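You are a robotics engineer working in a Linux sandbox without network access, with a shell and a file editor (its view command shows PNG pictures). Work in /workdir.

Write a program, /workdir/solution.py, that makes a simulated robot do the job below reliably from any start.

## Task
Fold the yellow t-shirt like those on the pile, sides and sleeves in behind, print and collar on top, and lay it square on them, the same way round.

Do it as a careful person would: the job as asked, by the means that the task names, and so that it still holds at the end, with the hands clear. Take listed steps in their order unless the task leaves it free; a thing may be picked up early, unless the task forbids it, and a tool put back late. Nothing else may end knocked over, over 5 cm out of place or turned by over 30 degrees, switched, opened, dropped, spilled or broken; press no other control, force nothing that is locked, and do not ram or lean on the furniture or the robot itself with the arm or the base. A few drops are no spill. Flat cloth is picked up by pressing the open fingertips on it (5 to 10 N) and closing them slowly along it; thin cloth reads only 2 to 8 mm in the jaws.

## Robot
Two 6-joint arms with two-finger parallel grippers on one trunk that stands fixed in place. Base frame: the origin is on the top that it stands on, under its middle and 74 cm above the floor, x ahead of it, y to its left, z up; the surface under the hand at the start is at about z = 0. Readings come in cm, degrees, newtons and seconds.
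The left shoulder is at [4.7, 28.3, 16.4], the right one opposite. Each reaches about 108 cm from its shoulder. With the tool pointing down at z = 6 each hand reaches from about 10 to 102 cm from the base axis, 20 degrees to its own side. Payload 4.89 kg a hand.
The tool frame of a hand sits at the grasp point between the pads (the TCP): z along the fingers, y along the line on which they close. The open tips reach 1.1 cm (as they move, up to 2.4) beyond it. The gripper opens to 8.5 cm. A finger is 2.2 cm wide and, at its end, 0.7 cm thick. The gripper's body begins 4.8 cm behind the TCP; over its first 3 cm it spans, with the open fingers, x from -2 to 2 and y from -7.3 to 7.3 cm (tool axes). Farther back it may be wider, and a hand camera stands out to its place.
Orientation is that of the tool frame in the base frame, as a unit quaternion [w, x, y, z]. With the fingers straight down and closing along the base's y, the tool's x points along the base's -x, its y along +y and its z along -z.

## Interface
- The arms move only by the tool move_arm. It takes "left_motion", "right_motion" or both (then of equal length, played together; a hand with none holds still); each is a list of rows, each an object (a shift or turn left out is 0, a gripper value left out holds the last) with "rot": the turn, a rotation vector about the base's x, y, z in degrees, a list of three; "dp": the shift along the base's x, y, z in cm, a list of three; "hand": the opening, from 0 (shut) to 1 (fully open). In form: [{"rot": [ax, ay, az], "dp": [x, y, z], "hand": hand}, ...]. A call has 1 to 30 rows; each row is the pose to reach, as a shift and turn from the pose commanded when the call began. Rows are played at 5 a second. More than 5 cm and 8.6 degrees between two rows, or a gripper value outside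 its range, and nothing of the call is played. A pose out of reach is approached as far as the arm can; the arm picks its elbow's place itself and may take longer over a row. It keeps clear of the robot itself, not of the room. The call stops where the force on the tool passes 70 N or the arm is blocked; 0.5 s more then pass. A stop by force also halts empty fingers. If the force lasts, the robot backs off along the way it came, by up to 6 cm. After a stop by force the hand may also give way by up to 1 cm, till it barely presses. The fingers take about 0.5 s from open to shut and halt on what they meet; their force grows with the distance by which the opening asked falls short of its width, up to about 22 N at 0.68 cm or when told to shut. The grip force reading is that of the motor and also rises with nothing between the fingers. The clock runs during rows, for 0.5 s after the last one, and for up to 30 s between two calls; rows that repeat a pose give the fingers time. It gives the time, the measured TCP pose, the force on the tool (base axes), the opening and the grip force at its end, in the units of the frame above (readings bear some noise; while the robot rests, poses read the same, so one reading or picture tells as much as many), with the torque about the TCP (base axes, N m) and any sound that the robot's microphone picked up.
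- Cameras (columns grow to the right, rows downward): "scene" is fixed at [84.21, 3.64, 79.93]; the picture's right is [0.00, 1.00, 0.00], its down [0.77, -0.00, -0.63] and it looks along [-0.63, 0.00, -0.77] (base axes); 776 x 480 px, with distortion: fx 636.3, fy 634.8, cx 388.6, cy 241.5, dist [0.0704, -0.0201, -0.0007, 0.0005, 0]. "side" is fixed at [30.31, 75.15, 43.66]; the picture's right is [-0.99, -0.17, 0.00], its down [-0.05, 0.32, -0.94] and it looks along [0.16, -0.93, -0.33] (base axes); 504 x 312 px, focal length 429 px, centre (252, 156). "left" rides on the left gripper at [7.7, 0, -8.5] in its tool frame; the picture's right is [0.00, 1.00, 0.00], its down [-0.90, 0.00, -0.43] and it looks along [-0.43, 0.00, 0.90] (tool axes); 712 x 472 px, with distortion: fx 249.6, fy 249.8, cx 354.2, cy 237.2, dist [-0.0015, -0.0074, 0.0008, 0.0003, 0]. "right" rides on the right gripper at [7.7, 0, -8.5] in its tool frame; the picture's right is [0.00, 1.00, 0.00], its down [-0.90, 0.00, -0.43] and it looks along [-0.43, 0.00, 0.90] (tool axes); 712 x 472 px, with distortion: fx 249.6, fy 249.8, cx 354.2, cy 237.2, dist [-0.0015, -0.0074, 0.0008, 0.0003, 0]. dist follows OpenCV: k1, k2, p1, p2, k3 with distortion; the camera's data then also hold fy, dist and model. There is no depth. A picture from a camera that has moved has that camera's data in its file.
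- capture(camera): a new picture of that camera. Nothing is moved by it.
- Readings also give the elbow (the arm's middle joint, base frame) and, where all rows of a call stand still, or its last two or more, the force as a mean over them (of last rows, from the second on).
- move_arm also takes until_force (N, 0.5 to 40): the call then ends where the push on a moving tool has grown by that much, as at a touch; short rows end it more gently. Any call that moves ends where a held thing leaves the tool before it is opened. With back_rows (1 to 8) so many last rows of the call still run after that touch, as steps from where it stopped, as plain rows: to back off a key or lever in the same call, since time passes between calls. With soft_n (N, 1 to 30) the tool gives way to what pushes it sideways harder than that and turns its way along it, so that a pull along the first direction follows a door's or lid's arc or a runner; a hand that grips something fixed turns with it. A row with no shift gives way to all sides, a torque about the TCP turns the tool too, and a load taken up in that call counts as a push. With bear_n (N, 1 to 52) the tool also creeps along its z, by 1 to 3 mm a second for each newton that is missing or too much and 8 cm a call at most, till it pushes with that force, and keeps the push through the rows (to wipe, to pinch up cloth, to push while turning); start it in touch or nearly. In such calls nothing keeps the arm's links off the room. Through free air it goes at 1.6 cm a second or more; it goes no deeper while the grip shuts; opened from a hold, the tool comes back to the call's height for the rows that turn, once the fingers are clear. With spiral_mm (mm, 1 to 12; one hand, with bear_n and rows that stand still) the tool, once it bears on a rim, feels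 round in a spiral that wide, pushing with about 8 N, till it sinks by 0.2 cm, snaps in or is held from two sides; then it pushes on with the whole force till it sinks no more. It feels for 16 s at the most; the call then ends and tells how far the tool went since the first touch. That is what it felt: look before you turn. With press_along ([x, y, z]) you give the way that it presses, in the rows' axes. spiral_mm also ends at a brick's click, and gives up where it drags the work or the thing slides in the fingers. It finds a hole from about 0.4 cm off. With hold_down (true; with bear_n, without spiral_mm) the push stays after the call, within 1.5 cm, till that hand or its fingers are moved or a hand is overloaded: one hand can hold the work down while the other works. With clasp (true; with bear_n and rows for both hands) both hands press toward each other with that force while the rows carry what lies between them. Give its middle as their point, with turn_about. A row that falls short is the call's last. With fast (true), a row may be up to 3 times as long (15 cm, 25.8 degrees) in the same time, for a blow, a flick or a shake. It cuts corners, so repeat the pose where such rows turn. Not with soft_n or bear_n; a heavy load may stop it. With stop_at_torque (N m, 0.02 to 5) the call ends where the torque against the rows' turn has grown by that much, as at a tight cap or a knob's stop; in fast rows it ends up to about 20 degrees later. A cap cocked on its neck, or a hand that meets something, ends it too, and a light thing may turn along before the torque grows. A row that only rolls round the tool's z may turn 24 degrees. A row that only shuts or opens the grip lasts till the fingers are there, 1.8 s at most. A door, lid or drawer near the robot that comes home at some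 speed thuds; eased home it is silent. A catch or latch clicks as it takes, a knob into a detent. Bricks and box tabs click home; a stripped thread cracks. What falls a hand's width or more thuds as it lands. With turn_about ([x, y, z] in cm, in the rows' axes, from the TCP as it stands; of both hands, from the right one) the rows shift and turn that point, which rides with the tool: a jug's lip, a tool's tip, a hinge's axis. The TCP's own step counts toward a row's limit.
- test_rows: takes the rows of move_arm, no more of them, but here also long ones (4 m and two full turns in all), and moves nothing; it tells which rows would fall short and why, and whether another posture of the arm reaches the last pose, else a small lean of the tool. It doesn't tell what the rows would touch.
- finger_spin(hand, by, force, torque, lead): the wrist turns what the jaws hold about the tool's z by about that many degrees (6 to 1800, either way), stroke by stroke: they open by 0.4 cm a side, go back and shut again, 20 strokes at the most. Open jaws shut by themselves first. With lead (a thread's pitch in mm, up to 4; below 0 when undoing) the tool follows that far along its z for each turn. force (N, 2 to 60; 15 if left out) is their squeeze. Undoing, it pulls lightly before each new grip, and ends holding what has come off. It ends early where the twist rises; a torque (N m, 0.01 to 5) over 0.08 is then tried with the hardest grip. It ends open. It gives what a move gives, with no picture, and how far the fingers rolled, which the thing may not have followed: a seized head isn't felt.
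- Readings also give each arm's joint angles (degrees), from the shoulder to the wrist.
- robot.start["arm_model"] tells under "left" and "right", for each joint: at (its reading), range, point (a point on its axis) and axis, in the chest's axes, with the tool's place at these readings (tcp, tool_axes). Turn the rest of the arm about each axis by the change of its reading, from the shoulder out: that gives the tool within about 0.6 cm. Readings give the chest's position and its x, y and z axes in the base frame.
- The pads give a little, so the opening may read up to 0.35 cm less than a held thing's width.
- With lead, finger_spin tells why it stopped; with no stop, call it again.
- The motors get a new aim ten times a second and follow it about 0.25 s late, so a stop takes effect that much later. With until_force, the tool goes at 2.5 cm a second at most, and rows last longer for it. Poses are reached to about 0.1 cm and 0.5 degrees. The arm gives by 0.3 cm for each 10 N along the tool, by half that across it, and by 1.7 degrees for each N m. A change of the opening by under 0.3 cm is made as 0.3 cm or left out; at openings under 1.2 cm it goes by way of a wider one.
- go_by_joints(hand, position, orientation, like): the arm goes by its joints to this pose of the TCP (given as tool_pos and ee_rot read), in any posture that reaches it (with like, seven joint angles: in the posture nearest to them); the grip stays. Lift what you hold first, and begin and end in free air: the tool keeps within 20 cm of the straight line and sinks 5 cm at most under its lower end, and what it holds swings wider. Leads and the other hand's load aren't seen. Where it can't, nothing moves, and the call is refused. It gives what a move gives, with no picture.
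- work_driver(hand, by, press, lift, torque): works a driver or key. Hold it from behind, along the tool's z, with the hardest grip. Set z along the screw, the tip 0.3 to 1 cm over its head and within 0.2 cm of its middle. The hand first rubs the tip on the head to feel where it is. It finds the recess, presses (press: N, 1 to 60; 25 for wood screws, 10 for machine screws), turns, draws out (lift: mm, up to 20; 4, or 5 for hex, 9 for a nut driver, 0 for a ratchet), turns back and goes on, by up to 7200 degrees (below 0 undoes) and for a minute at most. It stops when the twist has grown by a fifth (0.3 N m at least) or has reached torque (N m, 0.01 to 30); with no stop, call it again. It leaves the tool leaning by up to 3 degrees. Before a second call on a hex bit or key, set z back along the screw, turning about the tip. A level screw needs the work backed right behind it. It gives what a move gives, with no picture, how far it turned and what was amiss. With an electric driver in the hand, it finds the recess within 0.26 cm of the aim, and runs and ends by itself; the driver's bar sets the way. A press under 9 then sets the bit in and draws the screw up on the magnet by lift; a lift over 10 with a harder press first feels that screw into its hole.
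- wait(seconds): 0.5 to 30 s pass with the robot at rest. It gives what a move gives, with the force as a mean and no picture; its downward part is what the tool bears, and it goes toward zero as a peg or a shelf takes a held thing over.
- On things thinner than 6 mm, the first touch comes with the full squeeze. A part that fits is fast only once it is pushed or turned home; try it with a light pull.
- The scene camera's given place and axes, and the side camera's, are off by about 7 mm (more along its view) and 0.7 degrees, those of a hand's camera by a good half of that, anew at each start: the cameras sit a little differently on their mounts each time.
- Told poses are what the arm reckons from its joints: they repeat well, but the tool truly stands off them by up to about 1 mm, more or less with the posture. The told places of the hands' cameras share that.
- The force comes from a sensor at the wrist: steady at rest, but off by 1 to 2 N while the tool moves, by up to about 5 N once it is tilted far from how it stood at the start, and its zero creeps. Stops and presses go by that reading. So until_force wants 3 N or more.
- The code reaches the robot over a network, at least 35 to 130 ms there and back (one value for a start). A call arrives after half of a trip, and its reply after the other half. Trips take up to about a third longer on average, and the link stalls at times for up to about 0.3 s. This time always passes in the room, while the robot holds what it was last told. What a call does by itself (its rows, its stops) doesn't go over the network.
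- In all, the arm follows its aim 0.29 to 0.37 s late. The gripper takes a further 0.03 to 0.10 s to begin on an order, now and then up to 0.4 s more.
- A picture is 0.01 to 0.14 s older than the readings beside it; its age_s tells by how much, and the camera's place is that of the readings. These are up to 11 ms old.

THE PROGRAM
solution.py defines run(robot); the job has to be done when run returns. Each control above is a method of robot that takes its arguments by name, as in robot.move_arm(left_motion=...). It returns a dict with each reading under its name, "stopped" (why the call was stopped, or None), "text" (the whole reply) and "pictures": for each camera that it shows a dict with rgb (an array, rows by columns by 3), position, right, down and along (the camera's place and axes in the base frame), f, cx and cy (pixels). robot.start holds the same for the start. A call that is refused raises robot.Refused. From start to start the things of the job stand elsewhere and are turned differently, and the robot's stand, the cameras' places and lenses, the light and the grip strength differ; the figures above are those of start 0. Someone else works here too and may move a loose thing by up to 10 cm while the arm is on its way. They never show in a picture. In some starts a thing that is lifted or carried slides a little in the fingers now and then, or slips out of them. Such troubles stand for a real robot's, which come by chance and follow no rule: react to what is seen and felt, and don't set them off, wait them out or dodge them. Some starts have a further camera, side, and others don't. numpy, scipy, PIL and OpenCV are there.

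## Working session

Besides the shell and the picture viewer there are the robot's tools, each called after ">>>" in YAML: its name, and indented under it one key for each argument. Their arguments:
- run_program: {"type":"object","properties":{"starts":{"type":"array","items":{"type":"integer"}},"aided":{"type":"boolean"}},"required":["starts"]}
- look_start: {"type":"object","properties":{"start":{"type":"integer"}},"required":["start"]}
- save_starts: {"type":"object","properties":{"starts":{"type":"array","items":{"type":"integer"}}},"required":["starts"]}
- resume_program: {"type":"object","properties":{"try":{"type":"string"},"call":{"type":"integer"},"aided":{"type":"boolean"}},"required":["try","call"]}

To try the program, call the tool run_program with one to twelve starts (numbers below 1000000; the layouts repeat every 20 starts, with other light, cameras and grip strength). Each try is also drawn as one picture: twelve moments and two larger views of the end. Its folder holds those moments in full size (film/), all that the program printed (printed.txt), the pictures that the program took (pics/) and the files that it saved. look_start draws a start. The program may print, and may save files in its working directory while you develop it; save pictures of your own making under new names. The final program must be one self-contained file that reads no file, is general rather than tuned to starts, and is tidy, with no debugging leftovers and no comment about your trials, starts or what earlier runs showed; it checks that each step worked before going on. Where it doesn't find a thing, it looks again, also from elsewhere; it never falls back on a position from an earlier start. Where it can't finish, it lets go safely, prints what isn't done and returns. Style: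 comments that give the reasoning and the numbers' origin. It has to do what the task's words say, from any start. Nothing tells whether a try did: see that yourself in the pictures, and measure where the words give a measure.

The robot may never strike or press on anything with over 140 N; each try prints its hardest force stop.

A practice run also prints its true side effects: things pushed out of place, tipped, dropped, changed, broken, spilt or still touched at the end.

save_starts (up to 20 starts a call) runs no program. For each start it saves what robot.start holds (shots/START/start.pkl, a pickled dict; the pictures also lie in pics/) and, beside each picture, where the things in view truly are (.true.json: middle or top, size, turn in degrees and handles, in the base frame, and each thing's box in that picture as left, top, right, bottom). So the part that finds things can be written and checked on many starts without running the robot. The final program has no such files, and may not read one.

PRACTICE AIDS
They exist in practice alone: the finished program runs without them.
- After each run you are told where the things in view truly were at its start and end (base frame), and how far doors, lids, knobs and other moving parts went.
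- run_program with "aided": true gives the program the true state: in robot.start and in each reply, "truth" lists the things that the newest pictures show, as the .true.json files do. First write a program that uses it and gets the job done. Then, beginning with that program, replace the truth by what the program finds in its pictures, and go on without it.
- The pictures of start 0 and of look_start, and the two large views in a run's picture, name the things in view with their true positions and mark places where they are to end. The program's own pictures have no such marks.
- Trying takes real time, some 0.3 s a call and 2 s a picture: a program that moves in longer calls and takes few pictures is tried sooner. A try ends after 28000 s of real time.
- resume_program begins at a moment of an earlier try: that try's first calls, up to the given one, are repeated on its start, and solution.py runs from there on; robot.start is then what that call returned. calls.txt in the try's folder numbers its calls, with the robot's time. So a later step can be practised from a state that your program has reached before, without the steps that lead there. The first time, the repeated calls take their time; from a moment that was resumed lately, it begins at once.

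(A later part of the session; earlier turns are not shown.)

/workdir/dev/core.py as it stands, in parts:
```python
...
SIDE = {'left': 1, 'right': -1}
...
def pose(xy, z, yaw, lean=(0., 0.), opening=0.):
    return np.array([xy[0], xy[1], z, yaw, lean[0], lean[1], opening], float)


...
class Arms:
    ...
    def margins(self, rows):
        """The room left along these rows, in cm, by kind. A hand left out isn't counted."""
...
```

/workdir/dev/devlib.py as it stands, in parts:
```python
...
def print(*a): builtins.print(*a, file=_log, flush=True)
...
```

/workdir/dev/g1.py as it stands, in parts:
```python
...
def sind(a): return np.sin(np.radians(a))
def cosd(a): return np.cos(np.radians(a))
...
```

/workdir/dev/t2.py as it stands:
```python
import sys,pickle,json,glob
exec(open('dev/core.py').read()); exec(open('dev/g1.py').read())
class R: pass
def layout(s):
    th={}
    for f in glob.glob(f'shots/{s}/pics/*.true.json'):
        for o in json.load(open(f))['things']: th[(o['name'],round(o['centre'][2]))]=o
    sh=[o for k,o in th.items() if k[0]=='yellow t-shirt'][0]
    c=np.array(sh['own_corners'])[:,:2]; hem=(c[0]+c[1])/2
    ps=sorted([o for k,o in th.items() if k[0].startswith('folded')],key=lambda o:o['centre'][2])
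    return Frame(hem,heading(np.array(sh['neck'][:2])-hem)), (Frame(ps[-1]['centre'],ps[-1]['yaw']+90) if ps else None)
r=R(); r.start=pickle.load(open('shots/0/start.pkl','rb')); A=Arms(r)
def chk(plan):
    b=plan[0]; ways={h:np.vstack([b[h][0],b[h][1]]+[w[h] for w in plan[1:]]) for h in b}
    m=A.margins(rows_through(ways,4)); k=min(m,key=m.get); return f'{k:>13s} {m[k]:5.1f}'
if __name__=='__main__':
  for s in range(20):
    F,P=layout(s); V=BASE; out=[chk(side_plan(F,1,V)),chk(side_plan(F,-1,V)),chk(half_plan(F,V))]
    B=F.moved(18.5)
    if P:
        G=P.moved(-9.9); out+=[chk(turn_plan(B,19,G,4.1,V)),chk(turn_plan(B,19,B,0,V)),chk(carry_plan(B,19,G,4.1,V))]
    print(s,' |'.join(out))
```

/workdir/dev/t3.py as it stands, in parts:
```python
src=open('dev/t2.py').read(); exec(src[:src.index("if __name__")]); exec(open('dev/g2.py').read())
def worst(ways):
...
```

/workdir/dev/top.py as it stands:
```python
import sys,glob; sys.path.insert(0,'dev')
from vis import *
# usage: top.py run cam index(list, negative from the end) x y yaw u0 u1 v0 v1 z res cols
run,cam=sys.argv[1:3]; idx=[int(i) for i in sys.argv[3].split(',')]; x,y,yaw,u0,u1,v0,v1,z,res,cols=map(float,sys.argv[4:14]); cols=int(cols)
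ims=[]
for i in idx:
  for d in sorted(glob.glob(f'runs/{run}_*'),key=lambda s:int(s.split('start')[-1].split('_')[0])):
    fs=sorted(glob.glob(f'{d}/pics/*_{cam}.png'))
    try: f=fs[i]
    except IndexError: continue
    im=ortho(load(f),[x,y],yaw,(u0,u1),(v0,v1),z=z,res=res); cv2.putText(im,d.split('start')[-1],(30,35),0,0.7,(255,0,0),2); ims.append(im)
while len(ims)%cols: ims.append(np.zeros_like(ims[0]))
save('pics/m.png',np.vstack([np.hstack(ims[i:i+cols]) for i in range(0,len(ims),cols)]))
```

>>> run_program:
  starts: [0,20,40,60,80,100,120,140,160,180,200,220]
  aided: true

```text
start 0: the program ran to its end; ended at 94 s after 43 calls; force stops 0; side effects: none; picture: runs/014_start0/film.png
truly, at the start (base frame, cm): yellow t-shirt middle [39.6, 5.7, 0.2], its own corners (two of the hem, then the upper outer ends) [[22.8, -13.4, 0.2], [16.3, 16.0, 0.3], [44.5, 30.4, 0.3], [54.4, -14.6, 0.3]], the middle of its top edge [57.2, 9.6, 0.2], 100% lying open; folded yellow t-shirt middle [42.8, -33.2, 3.0], turned -118.0 degrees; folded yellow t-shirt middle [42.5, -34.0, 1.0], turned -121.0 degrees; silk primula pot middle [74.0, 52.8, 6.5], turned -90.0 degrees
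truly, at the end (base frame, cm): yellow t-shirt middle [44.1, -33.9, 6.0], its own corners (two of the hem, then the upper outer ends) [[50.6, -32.1, 4.2], [46.3, -37.1, 4.4], [48.9, -35.1, 5.9], [48.6, -38.8, 4.2]], the middle of its top edge [52.4, -38.1, 6.2], 27% lying open; folded yellow t-shirt middle [42.8, -33.2, 3.0], turned -118.0 degrees; folded yellow t-shirt middle [42.5, -34.0, 1.0], turned -121.0 degrees

start 20: the program ran to its end; ended at 93 s after 43 calls; force stops 0; side effects: none; picture: runs/014_start20/film.png
truly, at the start (base frame, cm): yellow t-shirt middle [39.6, 5.7, 0.2], its own corners (two of the hem, then the upper outer ends) [[22.8, -13.4, 0.2], [16.3, 16.0, 0.3], [44.5, 30.4, 0.3], [54.4, -14.6, 0.3]], the middle of its top edge [57.2, 9.6, 0.2], 100% lying open; folded yellow t-shirt middle [42.8, -33.2, 3.0], turned -118.0 degrees; silk primula pot middle [74.0, 52.8, 6.5], turned -90.0 degrees; folded yellow t-shirt middle [42.5, -34.0, 1.0], turned -121.0 degrees
truly, at the end (base frame, cm): yellow t-shirt middle [41.9, -33.0, 5.8], its own corners (two of the hem, then the upper outer ends) [[51.2, -33.4, 4.9], [46.8, -39.6, 4.7], [45.1, -31.4, 6.0], [41.5, -36.4, 4.5]], the middle of its top edge [50.4, -38.8, 4.2], 28% lying open; folded yellow t-shirt middle [42.8, -33.2, 3.0], turned -118.0 degrees; folded yellow t-shirt middle [42.5, -34.0, 1.0], turned -121.0 degrees

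start 40: the program ran to its end; ended at 101 s after 49 calls; force stops 0; side effects: none; picture: runs/014_start40/film.png
truly, at the start (base frame, cm): yellow t-shirt middle [39.6, 5.7, 0.2], its own corners (two of the hem, then the upper outer ends) [[22.8, -13.4, 0.2], [16.3, 16.0, 0.3], [44.5, 30.4, 0.3], [54.4, -14.6, 0.3]], the middle of its top edge [57.2, 9.6, 0.2], 100% lying open; folded yellow t-shirt middle [42.8, -33.2, 3.0], turned -118.0 degrees; folded yellow t-shirt middle [42.5, -34.0, 1.0], turned -121.0 degrees; silk primula pot middle [74.0, 52.8, 6.5], turned -90.0 degrees
truly, at the end (base frame, cm): yellow t-shirt middle [41.3, -34.1, 5.3], its own corners (two of the hem, then the upper outer ends) [[53.9, -29.7, 4.2], [44.3, -46.0, 0.2], [45.2, -31.6, 5.0], [41.8, -36.8, 4.8]], the middle of its top edge [49.5, -37.4, 4.3], 30% lying open; folded yellow t-shirt middle [42.8, -33.2, 3.0], turned -118.0 degrees; folded yellow t-shirt middle [42.5, -34.0, 1.0], turned -121.0 degrees

start 60: the program ran to its end; ended at 104 s after 49 calls; force stops 0; side effects: none; picture: runs/014_start60/film.png
truly, at the start (base frame, cm): yellow t-shirt middle [39.6, 5.7, 0.2], its own corners (two of the hem, then the upper outer ends) [[22.8, -13.4, 0.2], [16.3, 16.0, 0.3], [44.5, 30.4, 0.3], [54.4, -14.6, 0.3]], the middle of its top edge [57.2, 9.6, 0.2], 100% lying open; folded yellow t-shirt middle [42.8, -33.2, 3.0], turned -118.0 degrees; folded yellow t-shirt middle [42.5, -34.0, 1.0], turned -121.0 degrees; silk primula pot middle [74.0, 52.8, 6.5], turned -90.0 degrees
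truly, at the end (base frame, cm): yellow t-shirt middle [41.5, -32.5, 5.4], its own corners (two of the hem, then the upper outer ends) [[52.7, -26.3, 0.5], [43.3, -44.8, 1.9], [45.2, -31.0, 5.6], [42.0, -36.1, 4.6]], the middle of its top edge [51.6, -37.1, 4.7], 34% lying open; folded yellow t-shirt middle [42.8, -33.2, 3.0], turned -118.0 degrees; folded yellow t-shirt middle [42.5, -34.0, 1.0], turned -121.0 degrees

start 80: the program ran to its end; ended at 110 s after 49 calls; force stops 0; side effects: none; picture: runs/014_start80/film.png
truly, at the start (base frame, cm): yellow t-shirt middle [39.6, 5.7, 0.2], its own corners (two of the hem, then the upper outer ends) [[22.8, -13.4, 0.2], [16.3, 16.0, 0.3], [44.5, 30.4, 0.3], [54.4, -14.6, 0.3]], the middle of its top edge [57.2, 9.6, 0.2], 100% lying open; silk primula pot middle [74.0, 52.8, 6.5], turned -90.0 degrees; folded yellow t-shirt middle [42.8, -33.2, 3.0], turned -118.0 degrees; folded yellow t-shirt middle [42.5, -34.0, 1.0], turned -121.0 degrees
truly, at the end (base frame, cm): yellow t-shirt middle [40.7, -32.4, 5.7], its own corners (two of the hem, then the upper outer ends) [[50.0, -29.2, 5.1], [45.0, -44.7, 4.6], [44.4, -29.1, 6.5], [40.1, -35.3, 4.9]], the middle of its top edge [50.8, -37.0, 4.7], 30% lying open; folded yellow t-shirt middle [42.8, -33.2, 3.0], turned -118.0 degrees; folded yellow t-shirt middle [42.5, -34.0, 1.0], turned -121.0 degrees

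start 100: the program ran to its end; ended at 68 s after 29 calls; force stops 0; side effects: posy tee is still touched; picture: runs/014_start100/film.png
truly, at the start (base frame, cm): yellow t-shirt middle [39.6, 5.7, 0.2], its own corners (two of the hem, then the upper outer ends) [[22.8, -13.4, 0.2], [16.3, 16.0, 0.3], [44.5, 30.4, 0.3], [54.4, -14.6, 0.3]], the middle of its top edge [57.2, 9.6, 0.2], 100% lying open; folded yellow t-shirt middle [42.8, -33.2, 3.0], turned -118.0 degrees; silk primula pot middle [74.0, 52.8, 6.5], turned -90.0 degrees; folded yellow t-shirt middle [42.5, -34.0, 1.0], turned -121.0 degrees
truly, at the end (base frame, cm): yellow t-shirt middle [46.0, 8.0, 1.4], its own corners (two of the hem, then the upper outer ends) [[55.4, 5.0, 0.6], [53.4, 15.2, 0.6], [48.7, 5.1, 1.1], [47.8, 11.5, 1.3]], the middle of its top edge [55.8, 10.1, 0.2], 28% lying open; folded yellow t-shirt middle [42.8, -33.2, 3.0], turned -118.0 degrees; folded yellow t-shirt middle [42.5, -34.0, 1.0], turned -121.0 degrees

start 120: the program ran to its end; ended at 86 s after 42 calls; force stops 0; side effects: none; picture: runs/014_start120/film.png
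truly, at the start (base frame, cm): yellow t-shirt middle [39.6, 5.7, 0.2], its own corners (two of the hem, then the upper outer ends) [[22.8, -13.4, 0.2], [16.3, 16.0, 0.3], [44.5, 30.4, 0.3], [54.4, -14.6, 0.3]], the middle of its top edge [57.2, 9.6, 0.2], 100% lying open; folded yellow t-shirt middle [42.8, -33.2, 3.0], turned -118.0 degrees; folded yellow t-shirt middle [42.5, -34.0, 1.0], turned -121.0 degrees; silk primula pot middle [74.0, 52.8, 6.5], turned -90.0 degrees
truly, at the end (base frame, cm): yellow t-shirt middle [41.5, -31.5, 5.4], its own corners (two of the hem, then the upper outer ends) [[52.2, -31.4, 5.6], [46.5, -39.7, 4.2], [43.5, -28.7, 4.2], [42.6, -35.1, 5.2]], the middle of its top edge [49.6, -37.7, 4.5], 29% lying open; folded yellow t-shirt middle [42.8, -33.2, 3.0], turned -118.0 degrees; folded yellow t-shirt middle [42.5, -34.0, 1.0], turned -121.0 degrees

start 140: the program ran to its end; ended at 88 s after 42 calls; force stops 0; side effects: none; picture: runs/014_start140/film.png
truly, at the start (base frame, cm): yellow t-shirt middle [39.6, 5.7, 0.2], its own corners (two of the hem, then the upper outer ends) [[22.8, -13.4, 0.2], [16.3, 16.0, 0.3], [44.5, 30.4, 0.3], [54.4, -14.6, 0.3]], the middle of its top edge [57.2, 9.6, 0.2], 100% lying open; folded yellow t-shirt middle [42.8, -33.2, 3.0], turned -118.0 degrees; folded yellow t-shirt middle [42.5, -34.0, 1.0], turned -121.0 degrees; silk primula pot middle [74.0, 52.8, 6.5], turned -90.0 degrees
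truly, at the end (base frame, cm): yellow t-shirt middle [42.0, -32.6, 5.2], its own corners (two of the hem, then the upper outer ends) [[52.8, -30.8, 5.4], [45.1, -43.3, 4.2], [43.6, -33.7, 4.2], [43.0, -35.4, 4.9]], the middle of its top edge [51.2, -37.1, 4.2], 33% lying open; folded yellow t-shirt middle [42.8, -33.2, 3.0], turned -118.0 degrees; folded yellow t-shirt middle [42.5, -34.0, 1.0], turned -121.0 degrees

start 160: the program ran to its end; ended at 81 s after 42 calls; force stops 0; side effects: none; picture: runs/014_start160/film.png
truly, at the start (base frame, cm): yellow t-shirt middle [39.6, 5.7, 0.2], its own corners (two of the hem, then the upper outer ends) [[22.8, -13.4, 0.2], [16.3, 16.0, 0.3], [44.5, 30.4, 0.3], [54.4, -14.6, 0.3]], the middle of its top edge [57.2, 9.6, 0.2], 100% lying open; folded yellow t-shirt middle [42.8, -33.2, 3.0], turned -118.0 degrees; folded yellow t-shirt middle [42.5, -34.0, 1.0], turned -121.0 degrees; silk primula pot middle [74.0, 52.8, 6.5], turned -90.0 degrees
truly, at the end (base frame, cm): yellow t-shirt middle [42.0, -31.4, 4.5], its own corners (two of the hem, then the upper outer ends) [[54.0, -27.5, 1.1], [46.3, -42.0, 5.5], [44.4, -30.3, 4.9], [49.7, -21.4, 0.1]], the middle of its top edge [50.1, -36.5, 4.5], 38% lying open; folded yellow t-shirt middle [42.8, -33.2, 3.0], turned -118.0 degrees; folded yellow t-shirt middle [42.5, -34.0, 1.0], turned -121.0 degrees

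start 180: the program ran to its end; ended at 103 s after 49 calls; force stops 0; side effects: none; picture: runs/014_start180/film.png
truly, at the start (base frame, cm): yellow t-shirt middle [39.6, 5.7, 0.2], its own corners (two of the hem, then the upper outer ends) [[22.8, -13.4, 0.2], [16.3, 16.0, 0.3], [44.5, 30.4, 0.3], [54.4, -14.6, 0.3]], the middle of its top edge [57.2, 9.6, 0.2], 100% lying open; folded yellow t-shirt middle [42.8, -33.2, 3.0], turned -118.0 degrees; folded yellow t-shirt middle [42.5, -34.0, 1.0], turned -121.0 degrees; silk primula pot middle [74.0, 52.8, 6.5], turned -90.0 degrees
truly, at the end (base frame, cm): yellow t-shirt middle [40.2, -31.8, 5.6], its own corners (two of the hem, then the upper outer ends) [[51.1, -31.1, 5.1], [44.8, -35.5, 4.2], [36.7, -23.8, 4.1], [42.3, -35.0, 5.6]], the middle of its top edge [42.0, -39.8, 7.7], 26% lying open; folded yellow t-shirt middle [42.8, -33.2, 3.0], turned -118.0 degrees; folded yellow t-shirt middle [42.5, -34.0, 1.0], turned -121.0 degrees

start 200: the program ran to its end; ended at 101 s after 49 calls; force stops 0; side effects: none; picture: runs/014_start200/film.png
truly, at the start (base frame, cm): yellow t-shirt middle [39.6, 5.7, 0.2], its own corners (two of the hem, then the upper outer ends) [[22.8, -13.4, 0.2], [16.3, 16.0, 0.3], [44.5, 30.4, 0.3], [54.4, -14.6, 0.3]], the middle of its top edge [57.2, 9.6, 0.2], 100% lying open; silk primula pot middle [74.0, 52.8, 6.5], turned -90.0 degrees; folded yellow t-shirt middle [42.8, -33.2, 3.0], turned -118.0 degrees; folded yellow t-shirt middle [42.5, -34.0, 1.0], turned -121.0 degrees
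truly, at the end (base frame, cm): yellow t-shirt middle [41.3, -33.1, 5.1], its own corners (two of the hem, then the upper outer ends) [[52.9, -32.4, 5.6], [43.5, -41.1, 4.2], [33.6, -30.1, 4.1], [42.9, -36.0, 4.9]], the middle of its top edge [47.9, -40.4, 4.8], 33% lying open; folded yellow t-shirt middle [42.8, -33.2, 3.0], turned -118.0 degrees; folded yellow t-shirt middle [42.5, -34.0, 1.0], turned -121.0 degrees

start 220: the program ran to its end; ended at 90 s after 42 calls; force stops 0; side effects: none; picture: runs/014_start220/film.png
truly, at the start (base frame, cm): yellow t-shirt middle [39.6, 5.7, 0.2], its own corners (two of the hem, then the upper outer ends) [[22.8, -13.4, 0.2], [16.3, 16.0, 0.3], [44.5, 30.4, 0.3], [54.4, -14.6, 0.3]], the middle of its top edge [57.2, 9.6, 0.2], 100% lying open; silk primula pot middle [74.0, 52.8, 6.5], turned -90.0 degrees; folded yellow t-shirt middle [42.8, -33.2, 3.0], turned -118.0 degrees; folded yellow t-shirt middle [42.5, -34.0, 1.0], turned -121.0 degrees
truly, at the end (base frame, cm): yellow t-shirt middle [41.1, -32.4, 5.6], its own corners (two of the hem, then the upper outer ends) [[52.7, -32.0, 5.3], [45.9, -42.2, 4.7], [44.5, -30.9, 5.7], [40.2, -36.1, 5.2]], the middle of its top edge [50.1, -38.0, 5.2], 28% lying open; folded yellow t-shirt middle [42.8, -33.2, 3.0], turned -118.0 degrees; folded yellow t-shirt middle [42.5, -34.0, 1.0], turned -121.0 degrees
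```

```bash
cd /workdir; for s in 0 20 40 60 80 100 120 140 160 180 200 220; do f=runs/014_start$s/log.txt; echo "$s: $(grep '\] hang' $f | sed 's/.*w\([0-9.]*\) g.*/\1/' | tr '\n' ' ') $(tail -2 $f | head -1 | cut -c1-150)"; done; python dev/top.py 014 right -2 42.8 -33.2 -28 -15 15 -15 15 6 10 6
```

```text
0: 0.53 0.53 0.53 0.53 0.53 0.53 0.53     TRUTH end own [6.4 4.6 4.2] [ 4.9 -1.8  4.4] [6.3 1.2 5.9] [ 7.8 -2.2  4.2] neck [10.8  0.2  6.2] top 9.7 open 0.27
20: 0.8 0.8 0.76 0.76 0.53 0.53 0.53     TRUTH end own [7.5 3.8 4.9] [ 6.5 -3.8  4.7] [1.2 2.7 6. ] [ 0.4 -3.4  4.5] neck [ 9.3 -1.4  4.2] top 9.8 open 0.28
40: 0.63 0.59 0.59 0.59 0.59 0.59     TRUTH end own [8.2 8.3 4.2] [  7.3 -10.6   0.2] [1.4 2.5 5. ] [ 0.8 -3.6  4.8] neck [ 7.9 -0.6  4.3] top 10.5 open 0.3
60: 0.6 0.53 0.48 0.48 0.48 0.48     TRUTH end own [ 5.5 10.7  0.5] [  5.9 -10.    1.9] [1.1 3.1 5.6] [ 0.7 -2.9  4.6] neck [9.6 0.7 4.7] top 8.8 open 0.34
80: 0.68 0.68 0.47 0.47 0.47 0.44     TRUTH end own [4.5 6.9 5.1] [ 7.3 -9.1  4.6] [-0.5  4.4  6.5] [-1.4 -3.1  4.9] neck [8.8 0.4 4.7] top 8.5 open 0.3
100:  
120: 0.72 0.72 0.72 0.72 0.72 0.72     TRUTH end own [7.5 6.  5.6] [ 6.3 -4.   4.2] [-1.5  4.3  4.2] [ 0.7 -1.8  5.2] neck [ 8.1 -0.8  4.5] top 8.8 open 0.29
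140: 0.84 0.84 0.84 0.81 0.81 0.81     TRUTH end own [7.7 6.8 5.4] [ 6.8 -7.8  4.2] [ 0.9 -0.1  4.2] [ 1.2 -1.8  4.9] neck [9.2 0.5 4.2] top 8.5 open 0.33
160: 0.78 0.78 0.78 0.78 0.7 0.7     TRUTH end own [ 7.2 10.3  1.1] [ 7.2 -6.1  5.5] [0.1 3.3 4.9] [ 0.6 13.7  0.1] neck [8.  0.5 4.5] top 7.7 open 0.38
180: 0.77 0.77 0.77 0.77 0.77 0.77     TRUTH end own [6.3 5.8 5.1] [ 2.8 -1.1  4.2] [-9.8  5.4  4.1] [ 0.4 -1.8  5.6] neck [ 2.4 -6.2  7.7] top 10.0 open 0.26
200: 0.72 0.72 0.72 0.72 0.72 0.67     TRUTH end own [8.5 5.4 5.6] [ 4.3 -6.6  4.2] [-9.6 -1.6  4.1] [ 1.4 -2.4  4.9] neck [ 7.9 -4.   4.8] top 8.5 open 0.33
220: 0.7 0.67 0.67 0.67 0.63 0.63     TRUTH end own [8.2 5.7 5.3] [ 7.  -6.5  4.7] [0.4 2.8 5.7] [-0.9 -3.8  5.2] neck [ 8.7 -0.8  5.2] top 10.7 open 0.28
```

View /workdir/pics/m.png

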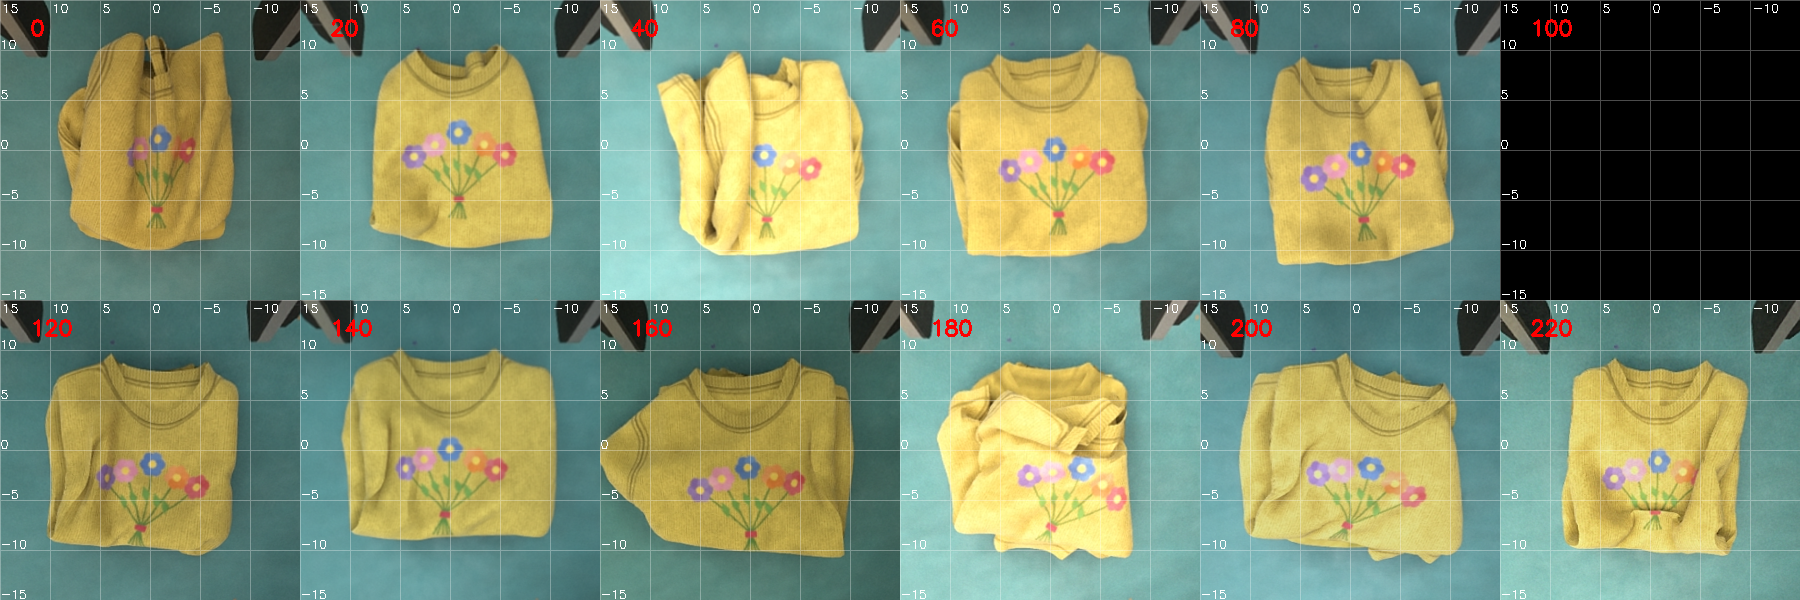

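```bash
cd /workdir; grep -B3 Traceback runs/014_start100/log.txt | cut -c1-200 | head -3; tail -3 runs/014_start100/log.txt | cut -c1-150; cat > dev/t4.py <<'E'
src=open('dev/t2.py').read(); exec(src[:src.index("if __name__")])
import itertools
def worst(ways):
    m=A.margins({h:np.array(w) for h,w in ways.items()}); k=min(m,key=m.get); return m[k],k
for s in range(20):
    F,P=layout(s)
    if not P: continue
    out=[]
    # open end, laid away from the robot
    best=(-99,)
    for ls,rs,t0,t1,u0 in itertools.product((0,12,24),(-12,0,12),(0,20,40),(15,30),(-10,)):
        w={h:[pose(P(u0+(7-u0)*sind(a),SIDE[h]*6.7),5.5+14*cosd(a),P.yaw-SIDE[h]*90,-P.u*(t0+(t1-t0)*a/90)-SIDE[h]*P.v*x,1+2*(a>85)) for a in (0,30,60,90)] for h,x in (('left',ls),('right',rs))}
        m,k=worst(w); sc=min(m,1)-0.01*(abs(ls)+abs(rs))
        if sc>best[0]: best=(sc,round(m,1),k,ls,rs,t0,t1)
    out.append(best[1:])
    best=(-99,)
    for ls,rs,cl,cr,u in itertools.product((15,30,45),(0,15,30),(0,180),(0,180),(0,4)):
        w={h:[pose(P(u,SIDE[h]*6.5),z,P.yaw+c,-SIDE[h]*P.v*x,o) for z,o in ((9,1),(5.5,3))] for h,x,c in (('left',ls,cl),('right',rs,cr))}
        m,k=worst(w); sc=min(m,1)+0.01*(min(ls,30)+rs)-0.01*u
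        if sc>best[0]: best=(sc,round(m,1),k,ls,rs,cl,cr,u)
    out.append(best[1:])
    print(s,*[' '.join(map(str,o)).ljust(42) for o in out],sep=' | ')
E
python dev/t4.py
```

```text
<run_path>.Trouble: the move was stopped: stopped in row 5 (right hand): the arm was blocked (forearm on something outside); the commanded pose is now

real 401.22578477859497
0 | 2.8 left reach 24 0 0 15                   | 6.8 right own arm 30 30 0 0 0             
1 | 1.8 other arm 0 0 0 15                     | 8.0 other arm 30 30 0 0 0                 
2 | 2.2 left reach 24 0 0 15                   | 8.0 other arm 30 30 0 0 0                 
3 | 1.7 left mast 0 12 40 15                   | 1.5 left mast 30 30 180 0 4               
5 | 1.0 other arm 12 -12 40 15                 | 2.9 other arm 30 30 180 0 4               
7 | 1.8 other arm 0 0 0 15                     | 6.6 right own arm 30 30 0 0 0             
8 | 1.6 other arm 0 0 40 15                    | 3.3 other arm 30 30 180 0 4               
9 | 2.1 left mast 12 0 40 15                   | 1.4 left mast 30 30 0 0 4                 
10 | -4.5 left reach 24 0 0 15                  | 8.0 other arm 30 30 0 0 0                 
11 | 2.3 right mast 12 0 0 15                   | 7.3 left mast 30 30 0 0 0                 
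12 | 1.8 other arm 0 0 0 15                     | 1.1 right own arm 30 0 0 0 0              
13 | 1.6 left mast 12 0 20 15                   | 2.3 other arm 30 30 180 0 0               
15 | 1.7 left reach 24 0 0 15                   | 8.0 other arm 30 30 0 0 0                 
16 | 2.5 left mast 0 12 40 15                   | 1.5 left mast 30 30 0 0 4                 
17 | 1.2 other arm 0 0 40 15                    | 1.1 other arm 30 30 0 0 4                 
18 | 1.3 left mast 12 0 40 15                   | 1.1 left mast 45 30 180 0 4               
19 | 2.2 other arm 12 0 20 15                   | 5.4 left mast 30 30 0 0 0                 
```

```bash
cd /workdir; ls; ls dev runs | head -100; cat dev/core.py
```

```text
__pycache__
dev
pics
runs
shots
solution.py
start0
dev:
col.py
core.py
devlib.py
e1.py
e2.py
e3.py
e4.py
e5.py
e6.py
e7.py
e8.py
f1.py
f2.py
f3.py
g1.py
g2.py
lay.py
lib0.py
mont.py
t1.py
t2.py
t3.py
t4.py
top.py
vis.py

runs:
002_start4
003_start6
004_start0
005_start0
005_start1
005_start15
007_start0
007_start100
007_start120
007_start140
007_start20
007_start40
007_start60
007_start80
008_start0
009_start0
009_start100
009_start120
009_start140
009_start160
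009_start180
009_start20
009_start40
009_start60
009_start80
010_start0
010_start100
010_start120
010_start140
010_start160
010_start180
010_start20
010_start200
010_start220
010_start40
010_start60
010_start80
011_start0
011_start100
011_start120
011_start140
011_start160
011_start180
011_start20
011_start200
011_start220
011_start40
011_start60
011_start80
012_start0
012_start100
012_start120
012_start140
012_start160
012_start180
012_start20
012_start200
012_start220
012_start40
012_start60
012_start80
013_start60
014_start0
014_start100
014_start120
014_start140
014_start160
014_start180
014_start20
014_start200
014_start220
014_start40
import cv2
import numpy as np
from scipy.spatial.transform import Rotation

HANDS = ('left', 'right')
SIDE = {'left': 1, 'right': -1}
OTHER = {'left': 'right', 'right': 'left'}


class Trouble(Exception):
    """A step that can't be done or didn't work."""


# ---------------------------------------------------------------- plane geometry

def unit(angle):
    return np.array([np.cos(np.radians(angle)), np.sin(np.radians(angle))])


def heading(d):
    return np.degrees(np.arctan2(d[1], d[0]))


def wrap(angle):
    return (angle + 180) % 360 - 180


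class Frame:
    """Axes on the table: u toward a shirt's collar, v to the left of that."""

    def __init__(self, origin, yaw):
        self.origin, self.yaw = np.array(origin[:2], float), float(yaw)
        self.u, self.v = unit(yaw), unit(yaw + 90)

    def __call__(self, u, v):
        return self.origin + np.multiply.outer(u, self.u) + np.multiply.outer(v, self.v)

    def local(self, xy):
        d = np.asarray(xy)[..., :2] - self.origin
        return np.stack([d @ self.u, d @ self.v], -1)

    def moved(self, u=0., v=0., turn=0.):
        return Frame(self(u, v), self.yaw + turn)


# ---------------------------------------------------------------- hand poses
# A pose is seven numbers: the place of the shut fingertips (x, y, z), the yaw (the
# jaws close across it and the camera sits behind it), the lean (where the fingers
# point away from straight down, x and y in degrees) and the opening in cm.

TIP = 2.4        # the shut fingertips reach this far beyond the TCP
JAWS = 8.52      # the full opening
YAW, OPEN = 3, 6
DOWN = Rotation.from_quat([0, 1, 0, 0])


def pose(xy, z, yaw, lean=(0., 0.), opening=0.):
    return np.array([xy[0], xy[1], z, yaw, lean[0], lean[1], opening], float)


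def altered(p, shift=(0., 0.), rise=0., **values):
    q = p + np.r_[shift, rise, 0, 0, 0, 0]
    for name, value in values.items():
        q[{'z': 2, 'yaw': YAW, 'lean': slice(4, 6), 'opening': OPEN}[name]] = value
    return q


def turn_of(p):
    zero = np.zeros_like(p[..., 0])
    lean = Rotation.from_rotvec(np.stack([p[..., 5], -p[..., 4], zero], -1), degrees=True)
    return lean * Rotation.from_rotvec(np.stack([zero, zero, p[..., YAW]], -1), degrees=True) * DOWN


def tcp_of(p):
    return p[..., :3] - turn_of(p).apply([0, 0, TIP])


def rows_through(ways, step):
    """Cuts the hands' waypoints into rows of equal count, within the limits of a row."""
    rows = {hand: [] for hand in ways}
    for k in range(1, len(next(iter(ways.values())))):
        legs = {hand: (way[k - 1], way[k]) for hand, way in ways.items()}
        count = max(max(np.linalg.norm(b[:3] - a[:3]) / step,
                        np.hypot(b[YAW] - a[YAW], np.linalg.norm(b[4:6] - a[4:6])) / 7.5,
                        abs(b[OPEN] - a[OPEN]) / 3, 1) for a, b in legs.values())
        for hand, (a, b) in legs.items():
            rows[hand].extend(np.linspace(a, b, int(np.ceil(count - 1e-6)) + 1)[1:])
    return {hand: np.array(r) for hand, r in rows.items()}


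# ---------------------------------------------------------------- room for the arms

class Arm:
    """One arm, elbow up, as a chain of balls. Its lengths come from the arm model."""

    # The hand in its tool frame (x, y, z, radius): body, wrist, camera and the box opposite.
    HAND = np.array([[0, 0, -8.5, 3.8], [0, 0, -12, 4.2], [0, 0, -16, 4.4], [0, 0, -20, 4.2],
                     [0, 0, -24, 4.3], [0, 0, -26.5, 4.3], [7.7, 0, -8.8, 2.3], [5, 0, -11, 1.3],
                     [-3.3, 0, -9.5, 2.0], [-3.3, 0, -12, 2.0]])
    # One finger: y when shut, y gained per cm of opening, z, radius.
    FINGER = np.array([[0.1, 0.5, 1.2, 1.2], [0.8, 0.5, -1.3, 1.3], [2.7, 0.3, -4.6, 2.1],
                       [4.0, 0.14, -7.0, 2.1]])

    def __init__(self, model, chest):
        point = np.array(model['point']) + chest
        self.base = point[0]
        radial = point[6] - point[5]
        across = unit(heading(radial) + 90)
        self.shoulder_out = (point[1] - point[0])[:2] @ across
        self.wrist_out = (point[5] - point[0])[:2] @ across
        self.upper = np.hypot((point[3] - point[1])[:2] @ unit(heading(radial)), point[3][2] - point[1][2])
        self.fore = np.linalg.norm(point[4] - point[3])
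        self.link = np.linalg.norm(radial[:2])
        self.tool = point[5][2] - (model['tcp'][2] + chest[2])
        self.spin_limit = model['range'][6][1]

    def posture(self, poses):
        """Balls of the hand and of the links, spare reach in cm, and the last joint's angle."""
        axes = turn_of(poses).as_matrix()
        tcp = poses[:, :3] - TIP * axes[:, :, 2]
        wrist = tcp - self.tool * axes[:, :, 2]
        away = (wrist - self.base)[:, :2]
        far = np.linalg.norm(away, axis=1)
        swing = np.arctan2(away[:, 1], away[:, 0]) - np.arcsin(np.clip(self.wrist_out / far, -1, 1))
        radial = np.c_[np.cos(swing), np.sin(swing), 0 * swing]
        across = np.c_[-np.sin(swing), np.cos(swing), 0 * swing]
        link = np.cross(axes[:, :, 2], across)
        link /= np.linalg.norm(link, axis=1)[:, None]
        knee = wrist - self.link * link
        end = knee - self.wrist_out * across
        out, up = np.sum((end - self.base) * radial, 1), end[:, 2] - self.base[2]
        span = np.hypot(out, up)
        rise = np.arctan2(up, out) + np.arccos(np.clip(
            (self.upper ** 2 + span ** 2 - self.fore ** 2) / (2 * self.upper * span), -1, 1))
        elbow = self.base + self.upper * (np.cos(rise)[:, None] * radial + np.outer(np.sin(rise), [0, 0, 1]))
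        spare = np.minimum.reduce([self.upper + self.fore - 1 - span, span - 14, far - abs(self.wrist_out) - 2])
        spin = np.degrees(np.arctan2(-np.sum(link * axes[:, :, 1], 1), -np.sum(link * axes[:, :, 0], 1)))

        def chain(a, b, count, radius):
            t = np.linspace(0, 1, count)[None, :, None]
            return np.dstack([a[:, None] + t * (b - a)[:, None], np.full((len(a), count), radius)])

        local = np.tile(self.HAND, (len(poses), 1, 1))
        for sign in (1, -1):
            finger = np.tile(self.FINGER, (len(poses), 1, 1))
            finger[:, :, 1] = sign * (finger[:, :, 0] + finger[:, :, 1] * poses[:, OPEN, None])
            finger[:, :, 0] = 0
            local = np.hstack([local, finger])
        hand = np.dstack([tcp[:, None] + local[:, :, :3] @ axes.transpose(0, 2, 1), local[:, :, 3]])
        foot, side = self.base + 0 * tcp, self.shoulder_out * across
        root = np.hstack([chain(foot * [1, 1, 0.1], foot, 4, 7.0), chain(foot, foot + 1.1 * side, 4, 6.2),
                          chain(foot + side, elbow + side, 9, 5.4)])
        links = np.hstack([chain(elbow + 1.1 * side, elbow, 4, 6.0), chain(elbow, end, 10, 4.2),
                           chain(end - 0.1 * (knee - end), knee, 4, 4.2), chain(knee - 2 * link, wrist, 4, 4.3)])
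        return hand, links, root, spare, spin


def gap(a, b):
    """The least distance between two sets of balls, row by row."""
    d = np.linalg.norm(a[:, :, None, :3] - b[:, None, :, :3], axis=-1)
    return (d - a[:, :, None, 3] - b[:, None, :, 3]).min((1, 2))


# The camera mast between the arms: its foot, its bracket and the pole, which leans back.
MAST = np.array([[0, 0, 1.5, 5.2], [0, 0, 5, 4.5], [3, 0, 6, 3.5]]
                + [[-0.0 * z, 0, z, 2.8] for z in range(8, 80, 4)])
HOVER = 12.      # fingertips this high clear the pile with a shirt on it


class Arms:
    """Moves the two hands, and only where there is room."""

    def __init__(self, robot):
        self.robot, self.reading = robot, robot.start
        chest = np.array(robot.start['chest position'])
        self.arm = {hand: Arm(robot.start['arm_model'][hand], chest) for hand in HANDS}
        self.walls = []      # (outward direction, distance)
        self.asked = {hand: robot.start[hand + '_grip_width'] for hand in HANDS}
        self.dice = np.random.default_rng(0)

    def now(self, hand):
        w, x, y, z = self.reading[hand + '_ee_rot']
        turn = Rotation.from_quat([x, y, z, w])
        along = turn.apply([0, 0, 1])
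        lean = np.degrees(np.arccos(min(1, -along[2]))) * unit(heading(along))
        upright = turn_of(pose((0, 0), 0, 0, lean)).inv() * turn
        tip = np.array(self.reading[hand + '_tool_pos']) + TIP * along
        return pose(tip, tip[2], -heading(upright.apply([1, 0, 0])), lean, self.asked[hand])

    def width(self, hand):
        return self.reading[hand + '_grip_width']

    def margins(self, rows):
        """The room left along these rows, in cm, by kind. A hand left out isn't counted."""
        found, balls = {}, {}
        for hand, poses in rows.items():
            tool, links, root, spare, spin = self.arm[hand].posture(poses)
            moving = np.hstack([tool, links])
            balls[hand] = np.hstack([moving, root])
            found[hand + ' reach'] = spare.min()
            spin = np.degrees(np.unwrap(np.radians(spin)))
            found[hand + ' wrist'] = (self.arm[hand].spin_limit - 3 - abs(spin).max()) / 4
            found[hand + ' own arm'] = gap(tool, root).min() - 1
            found[hand + ' mast'] = gap(balls[hand], MAST[None]).min() - 1
            for outward, distance in self.walls:
                found[hand + ' wall'] = min(found.get(hand + ' wall', 99),
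                                            (distance - moving[:, :, :2] @ outward - moving[:, :, 3]).min() - 1)
        if len(balls) == 2:
            found['other arm'] = gap(balls['left'], balls['right']).min() - 1
        return found

    def room(self, rows):
        return min(self.margins(rows).values())

    def move(self, ways, step=4., **options):
        """Takes the hands through their waypoints, and checks that they got there."""
        starts = {hand: self.now(hand) for hand in ways}
        ways = {hand: np.atleast_2d(way).copy() for hand, way in ways.items()}
        for hand, way in ways.items():
            starts[hand][YAW] = way[0, YAW] - self.yaw_change(hand, starts[hand], way[0])
        rows = rows_through({hand: np.vstack([starts[hand], way]) for hand, way in ways.items()}, step)
        count = len(next(iter(rows.values())))
        for part in np.array_split(np.arange(count), int(np.ceil(count / 30))):
            motions = {}
            for hand, poses in rows.items():
                here = self.now(hand)
                shifts = tcp_of(poses[part]) - tcp_of(here)
                turns = (turn_of(poses[part]) * turn_of(here).inv()).as_rotvec(degrees=True)
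                motions[hand + '_motion'] = [
                    {'dp': shift.tolist(), 'rot': turn.tolist(), 'hand': float(np.clip(p[OPEN] / JAWS, 0, 1))}
                    for shift, turn, p in zip(shifts, turns, poses[part])]
                self.asked[hand] = poses[part[-1], OPEN]
            self.reading = self.robot.move_arm(**motions, **options)
            self.note(options)
            if self.reading['stopped']:
                if 'until_force' in options:
                    return
                raise Trouble('the move was stopped: ' + self.reading['stopped'])
            for hand, poses in rows.items():
                if np.linalg.norm(self.now(hand)[:2] - poses[part[-1], :2]) > 1.5:
                    raise Trouble(f'the {hand} hand fell short')

    def note(self, options):
        pass

    def yaw_change(self, hand, a, b):
        """The turn from one yaw to another, the way round that the last joint allows."""
        short = wrap(b[YAW] - a[YAW])
        way = np.linspace(a, altered(b, yaw=a[YAW] + short), 12)
        spin = np.degrees(np.unwrap(np.radians(self.arm[hand].posture(way)[4])))
        return short - 360 * np.sign(short) * (abs(spin[-1]) > 180)

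    def route(self, starts, goals, vias):
        """Waypoints for both hands, with the yaw running on without jumps."""
        ways = {}
        for hand in HANDS:
            way = [starts[hand]]
            for p in [via[hand] for via in vias] + [goals[hand]]:
                way.append(altered(p, yaw=way[-1][YAW] + self.yaw_change(hand, way[-1], p)))
            ways[hand] = np.array(way)
        return ways

    def plan_travel(self, starts, goals):
        """A free way to the goals: straight if there is room, else by random places between."""
        need = min(1.5, *(self.room({h: ends[h][None] for h in HANDS}) - 0.3 for ends in (starts, goals)))
        best, found = None, 0
        for trial in range(400):
            vias = []
            for k in range(0 if trial == 0 else 1 + (trial > 120)):
                via = {}
                for hand in HANDS:
                    a, b = starts[hand], goals[hand]
                    p = a + self.dice.choice([0, 0.5, 1]) * (altered(b, yaw=a[YAW] + self.yaw_change(hand, a, b)) - a)
                    if self.dice.random() < 0.8:
                        p = altered(p, self.dice.normal([0, 10 * SIDE[hand]], 10), self.dice.uniform(0, 15))
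                        p[4:6] *= self.dice.random()
                    via[hand] = p
                vias.append(via)
            ways = self.route(starts, goals, vias)
            rows = rows_through(ways, 4.)
            if (best is None or len(rows['left']) < best[0]) and self.room(rows) >= need:
                best, found = (len(rows['left']), ways), found + 1
                if trial == 0:
                    break
            if best is not None and trial > 60:
                break
        if best is None:
            raise Trouble('no free way for the arms')
        return best[1]

    def travel(self, goals):
        """Goes through free air. A hand without a goal stays, or steps aside if it has to."""
        lifted = {hand: altered(self.now(hand), z=max(self.now(hand)[2], HOVER)) for hand in HANDS}
        ends = {hand: altered(goals[hand], z=max(goals[hand][2], HOVER)) if hand in goals else lifted[hand]
                for hand in HANDS}
        ways = self.plan_travel(lifted, ends)
        self.move({hand: np.vstack([ways[hand], altered(ways[hand][-1], z=goals.get(hand, ends[hand])[2])])
                   for hand in HANDS}, step=4.5)

    def picture(self, camera):
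        return self.robot.capture(camera=camera)['pictures'][camera]
```

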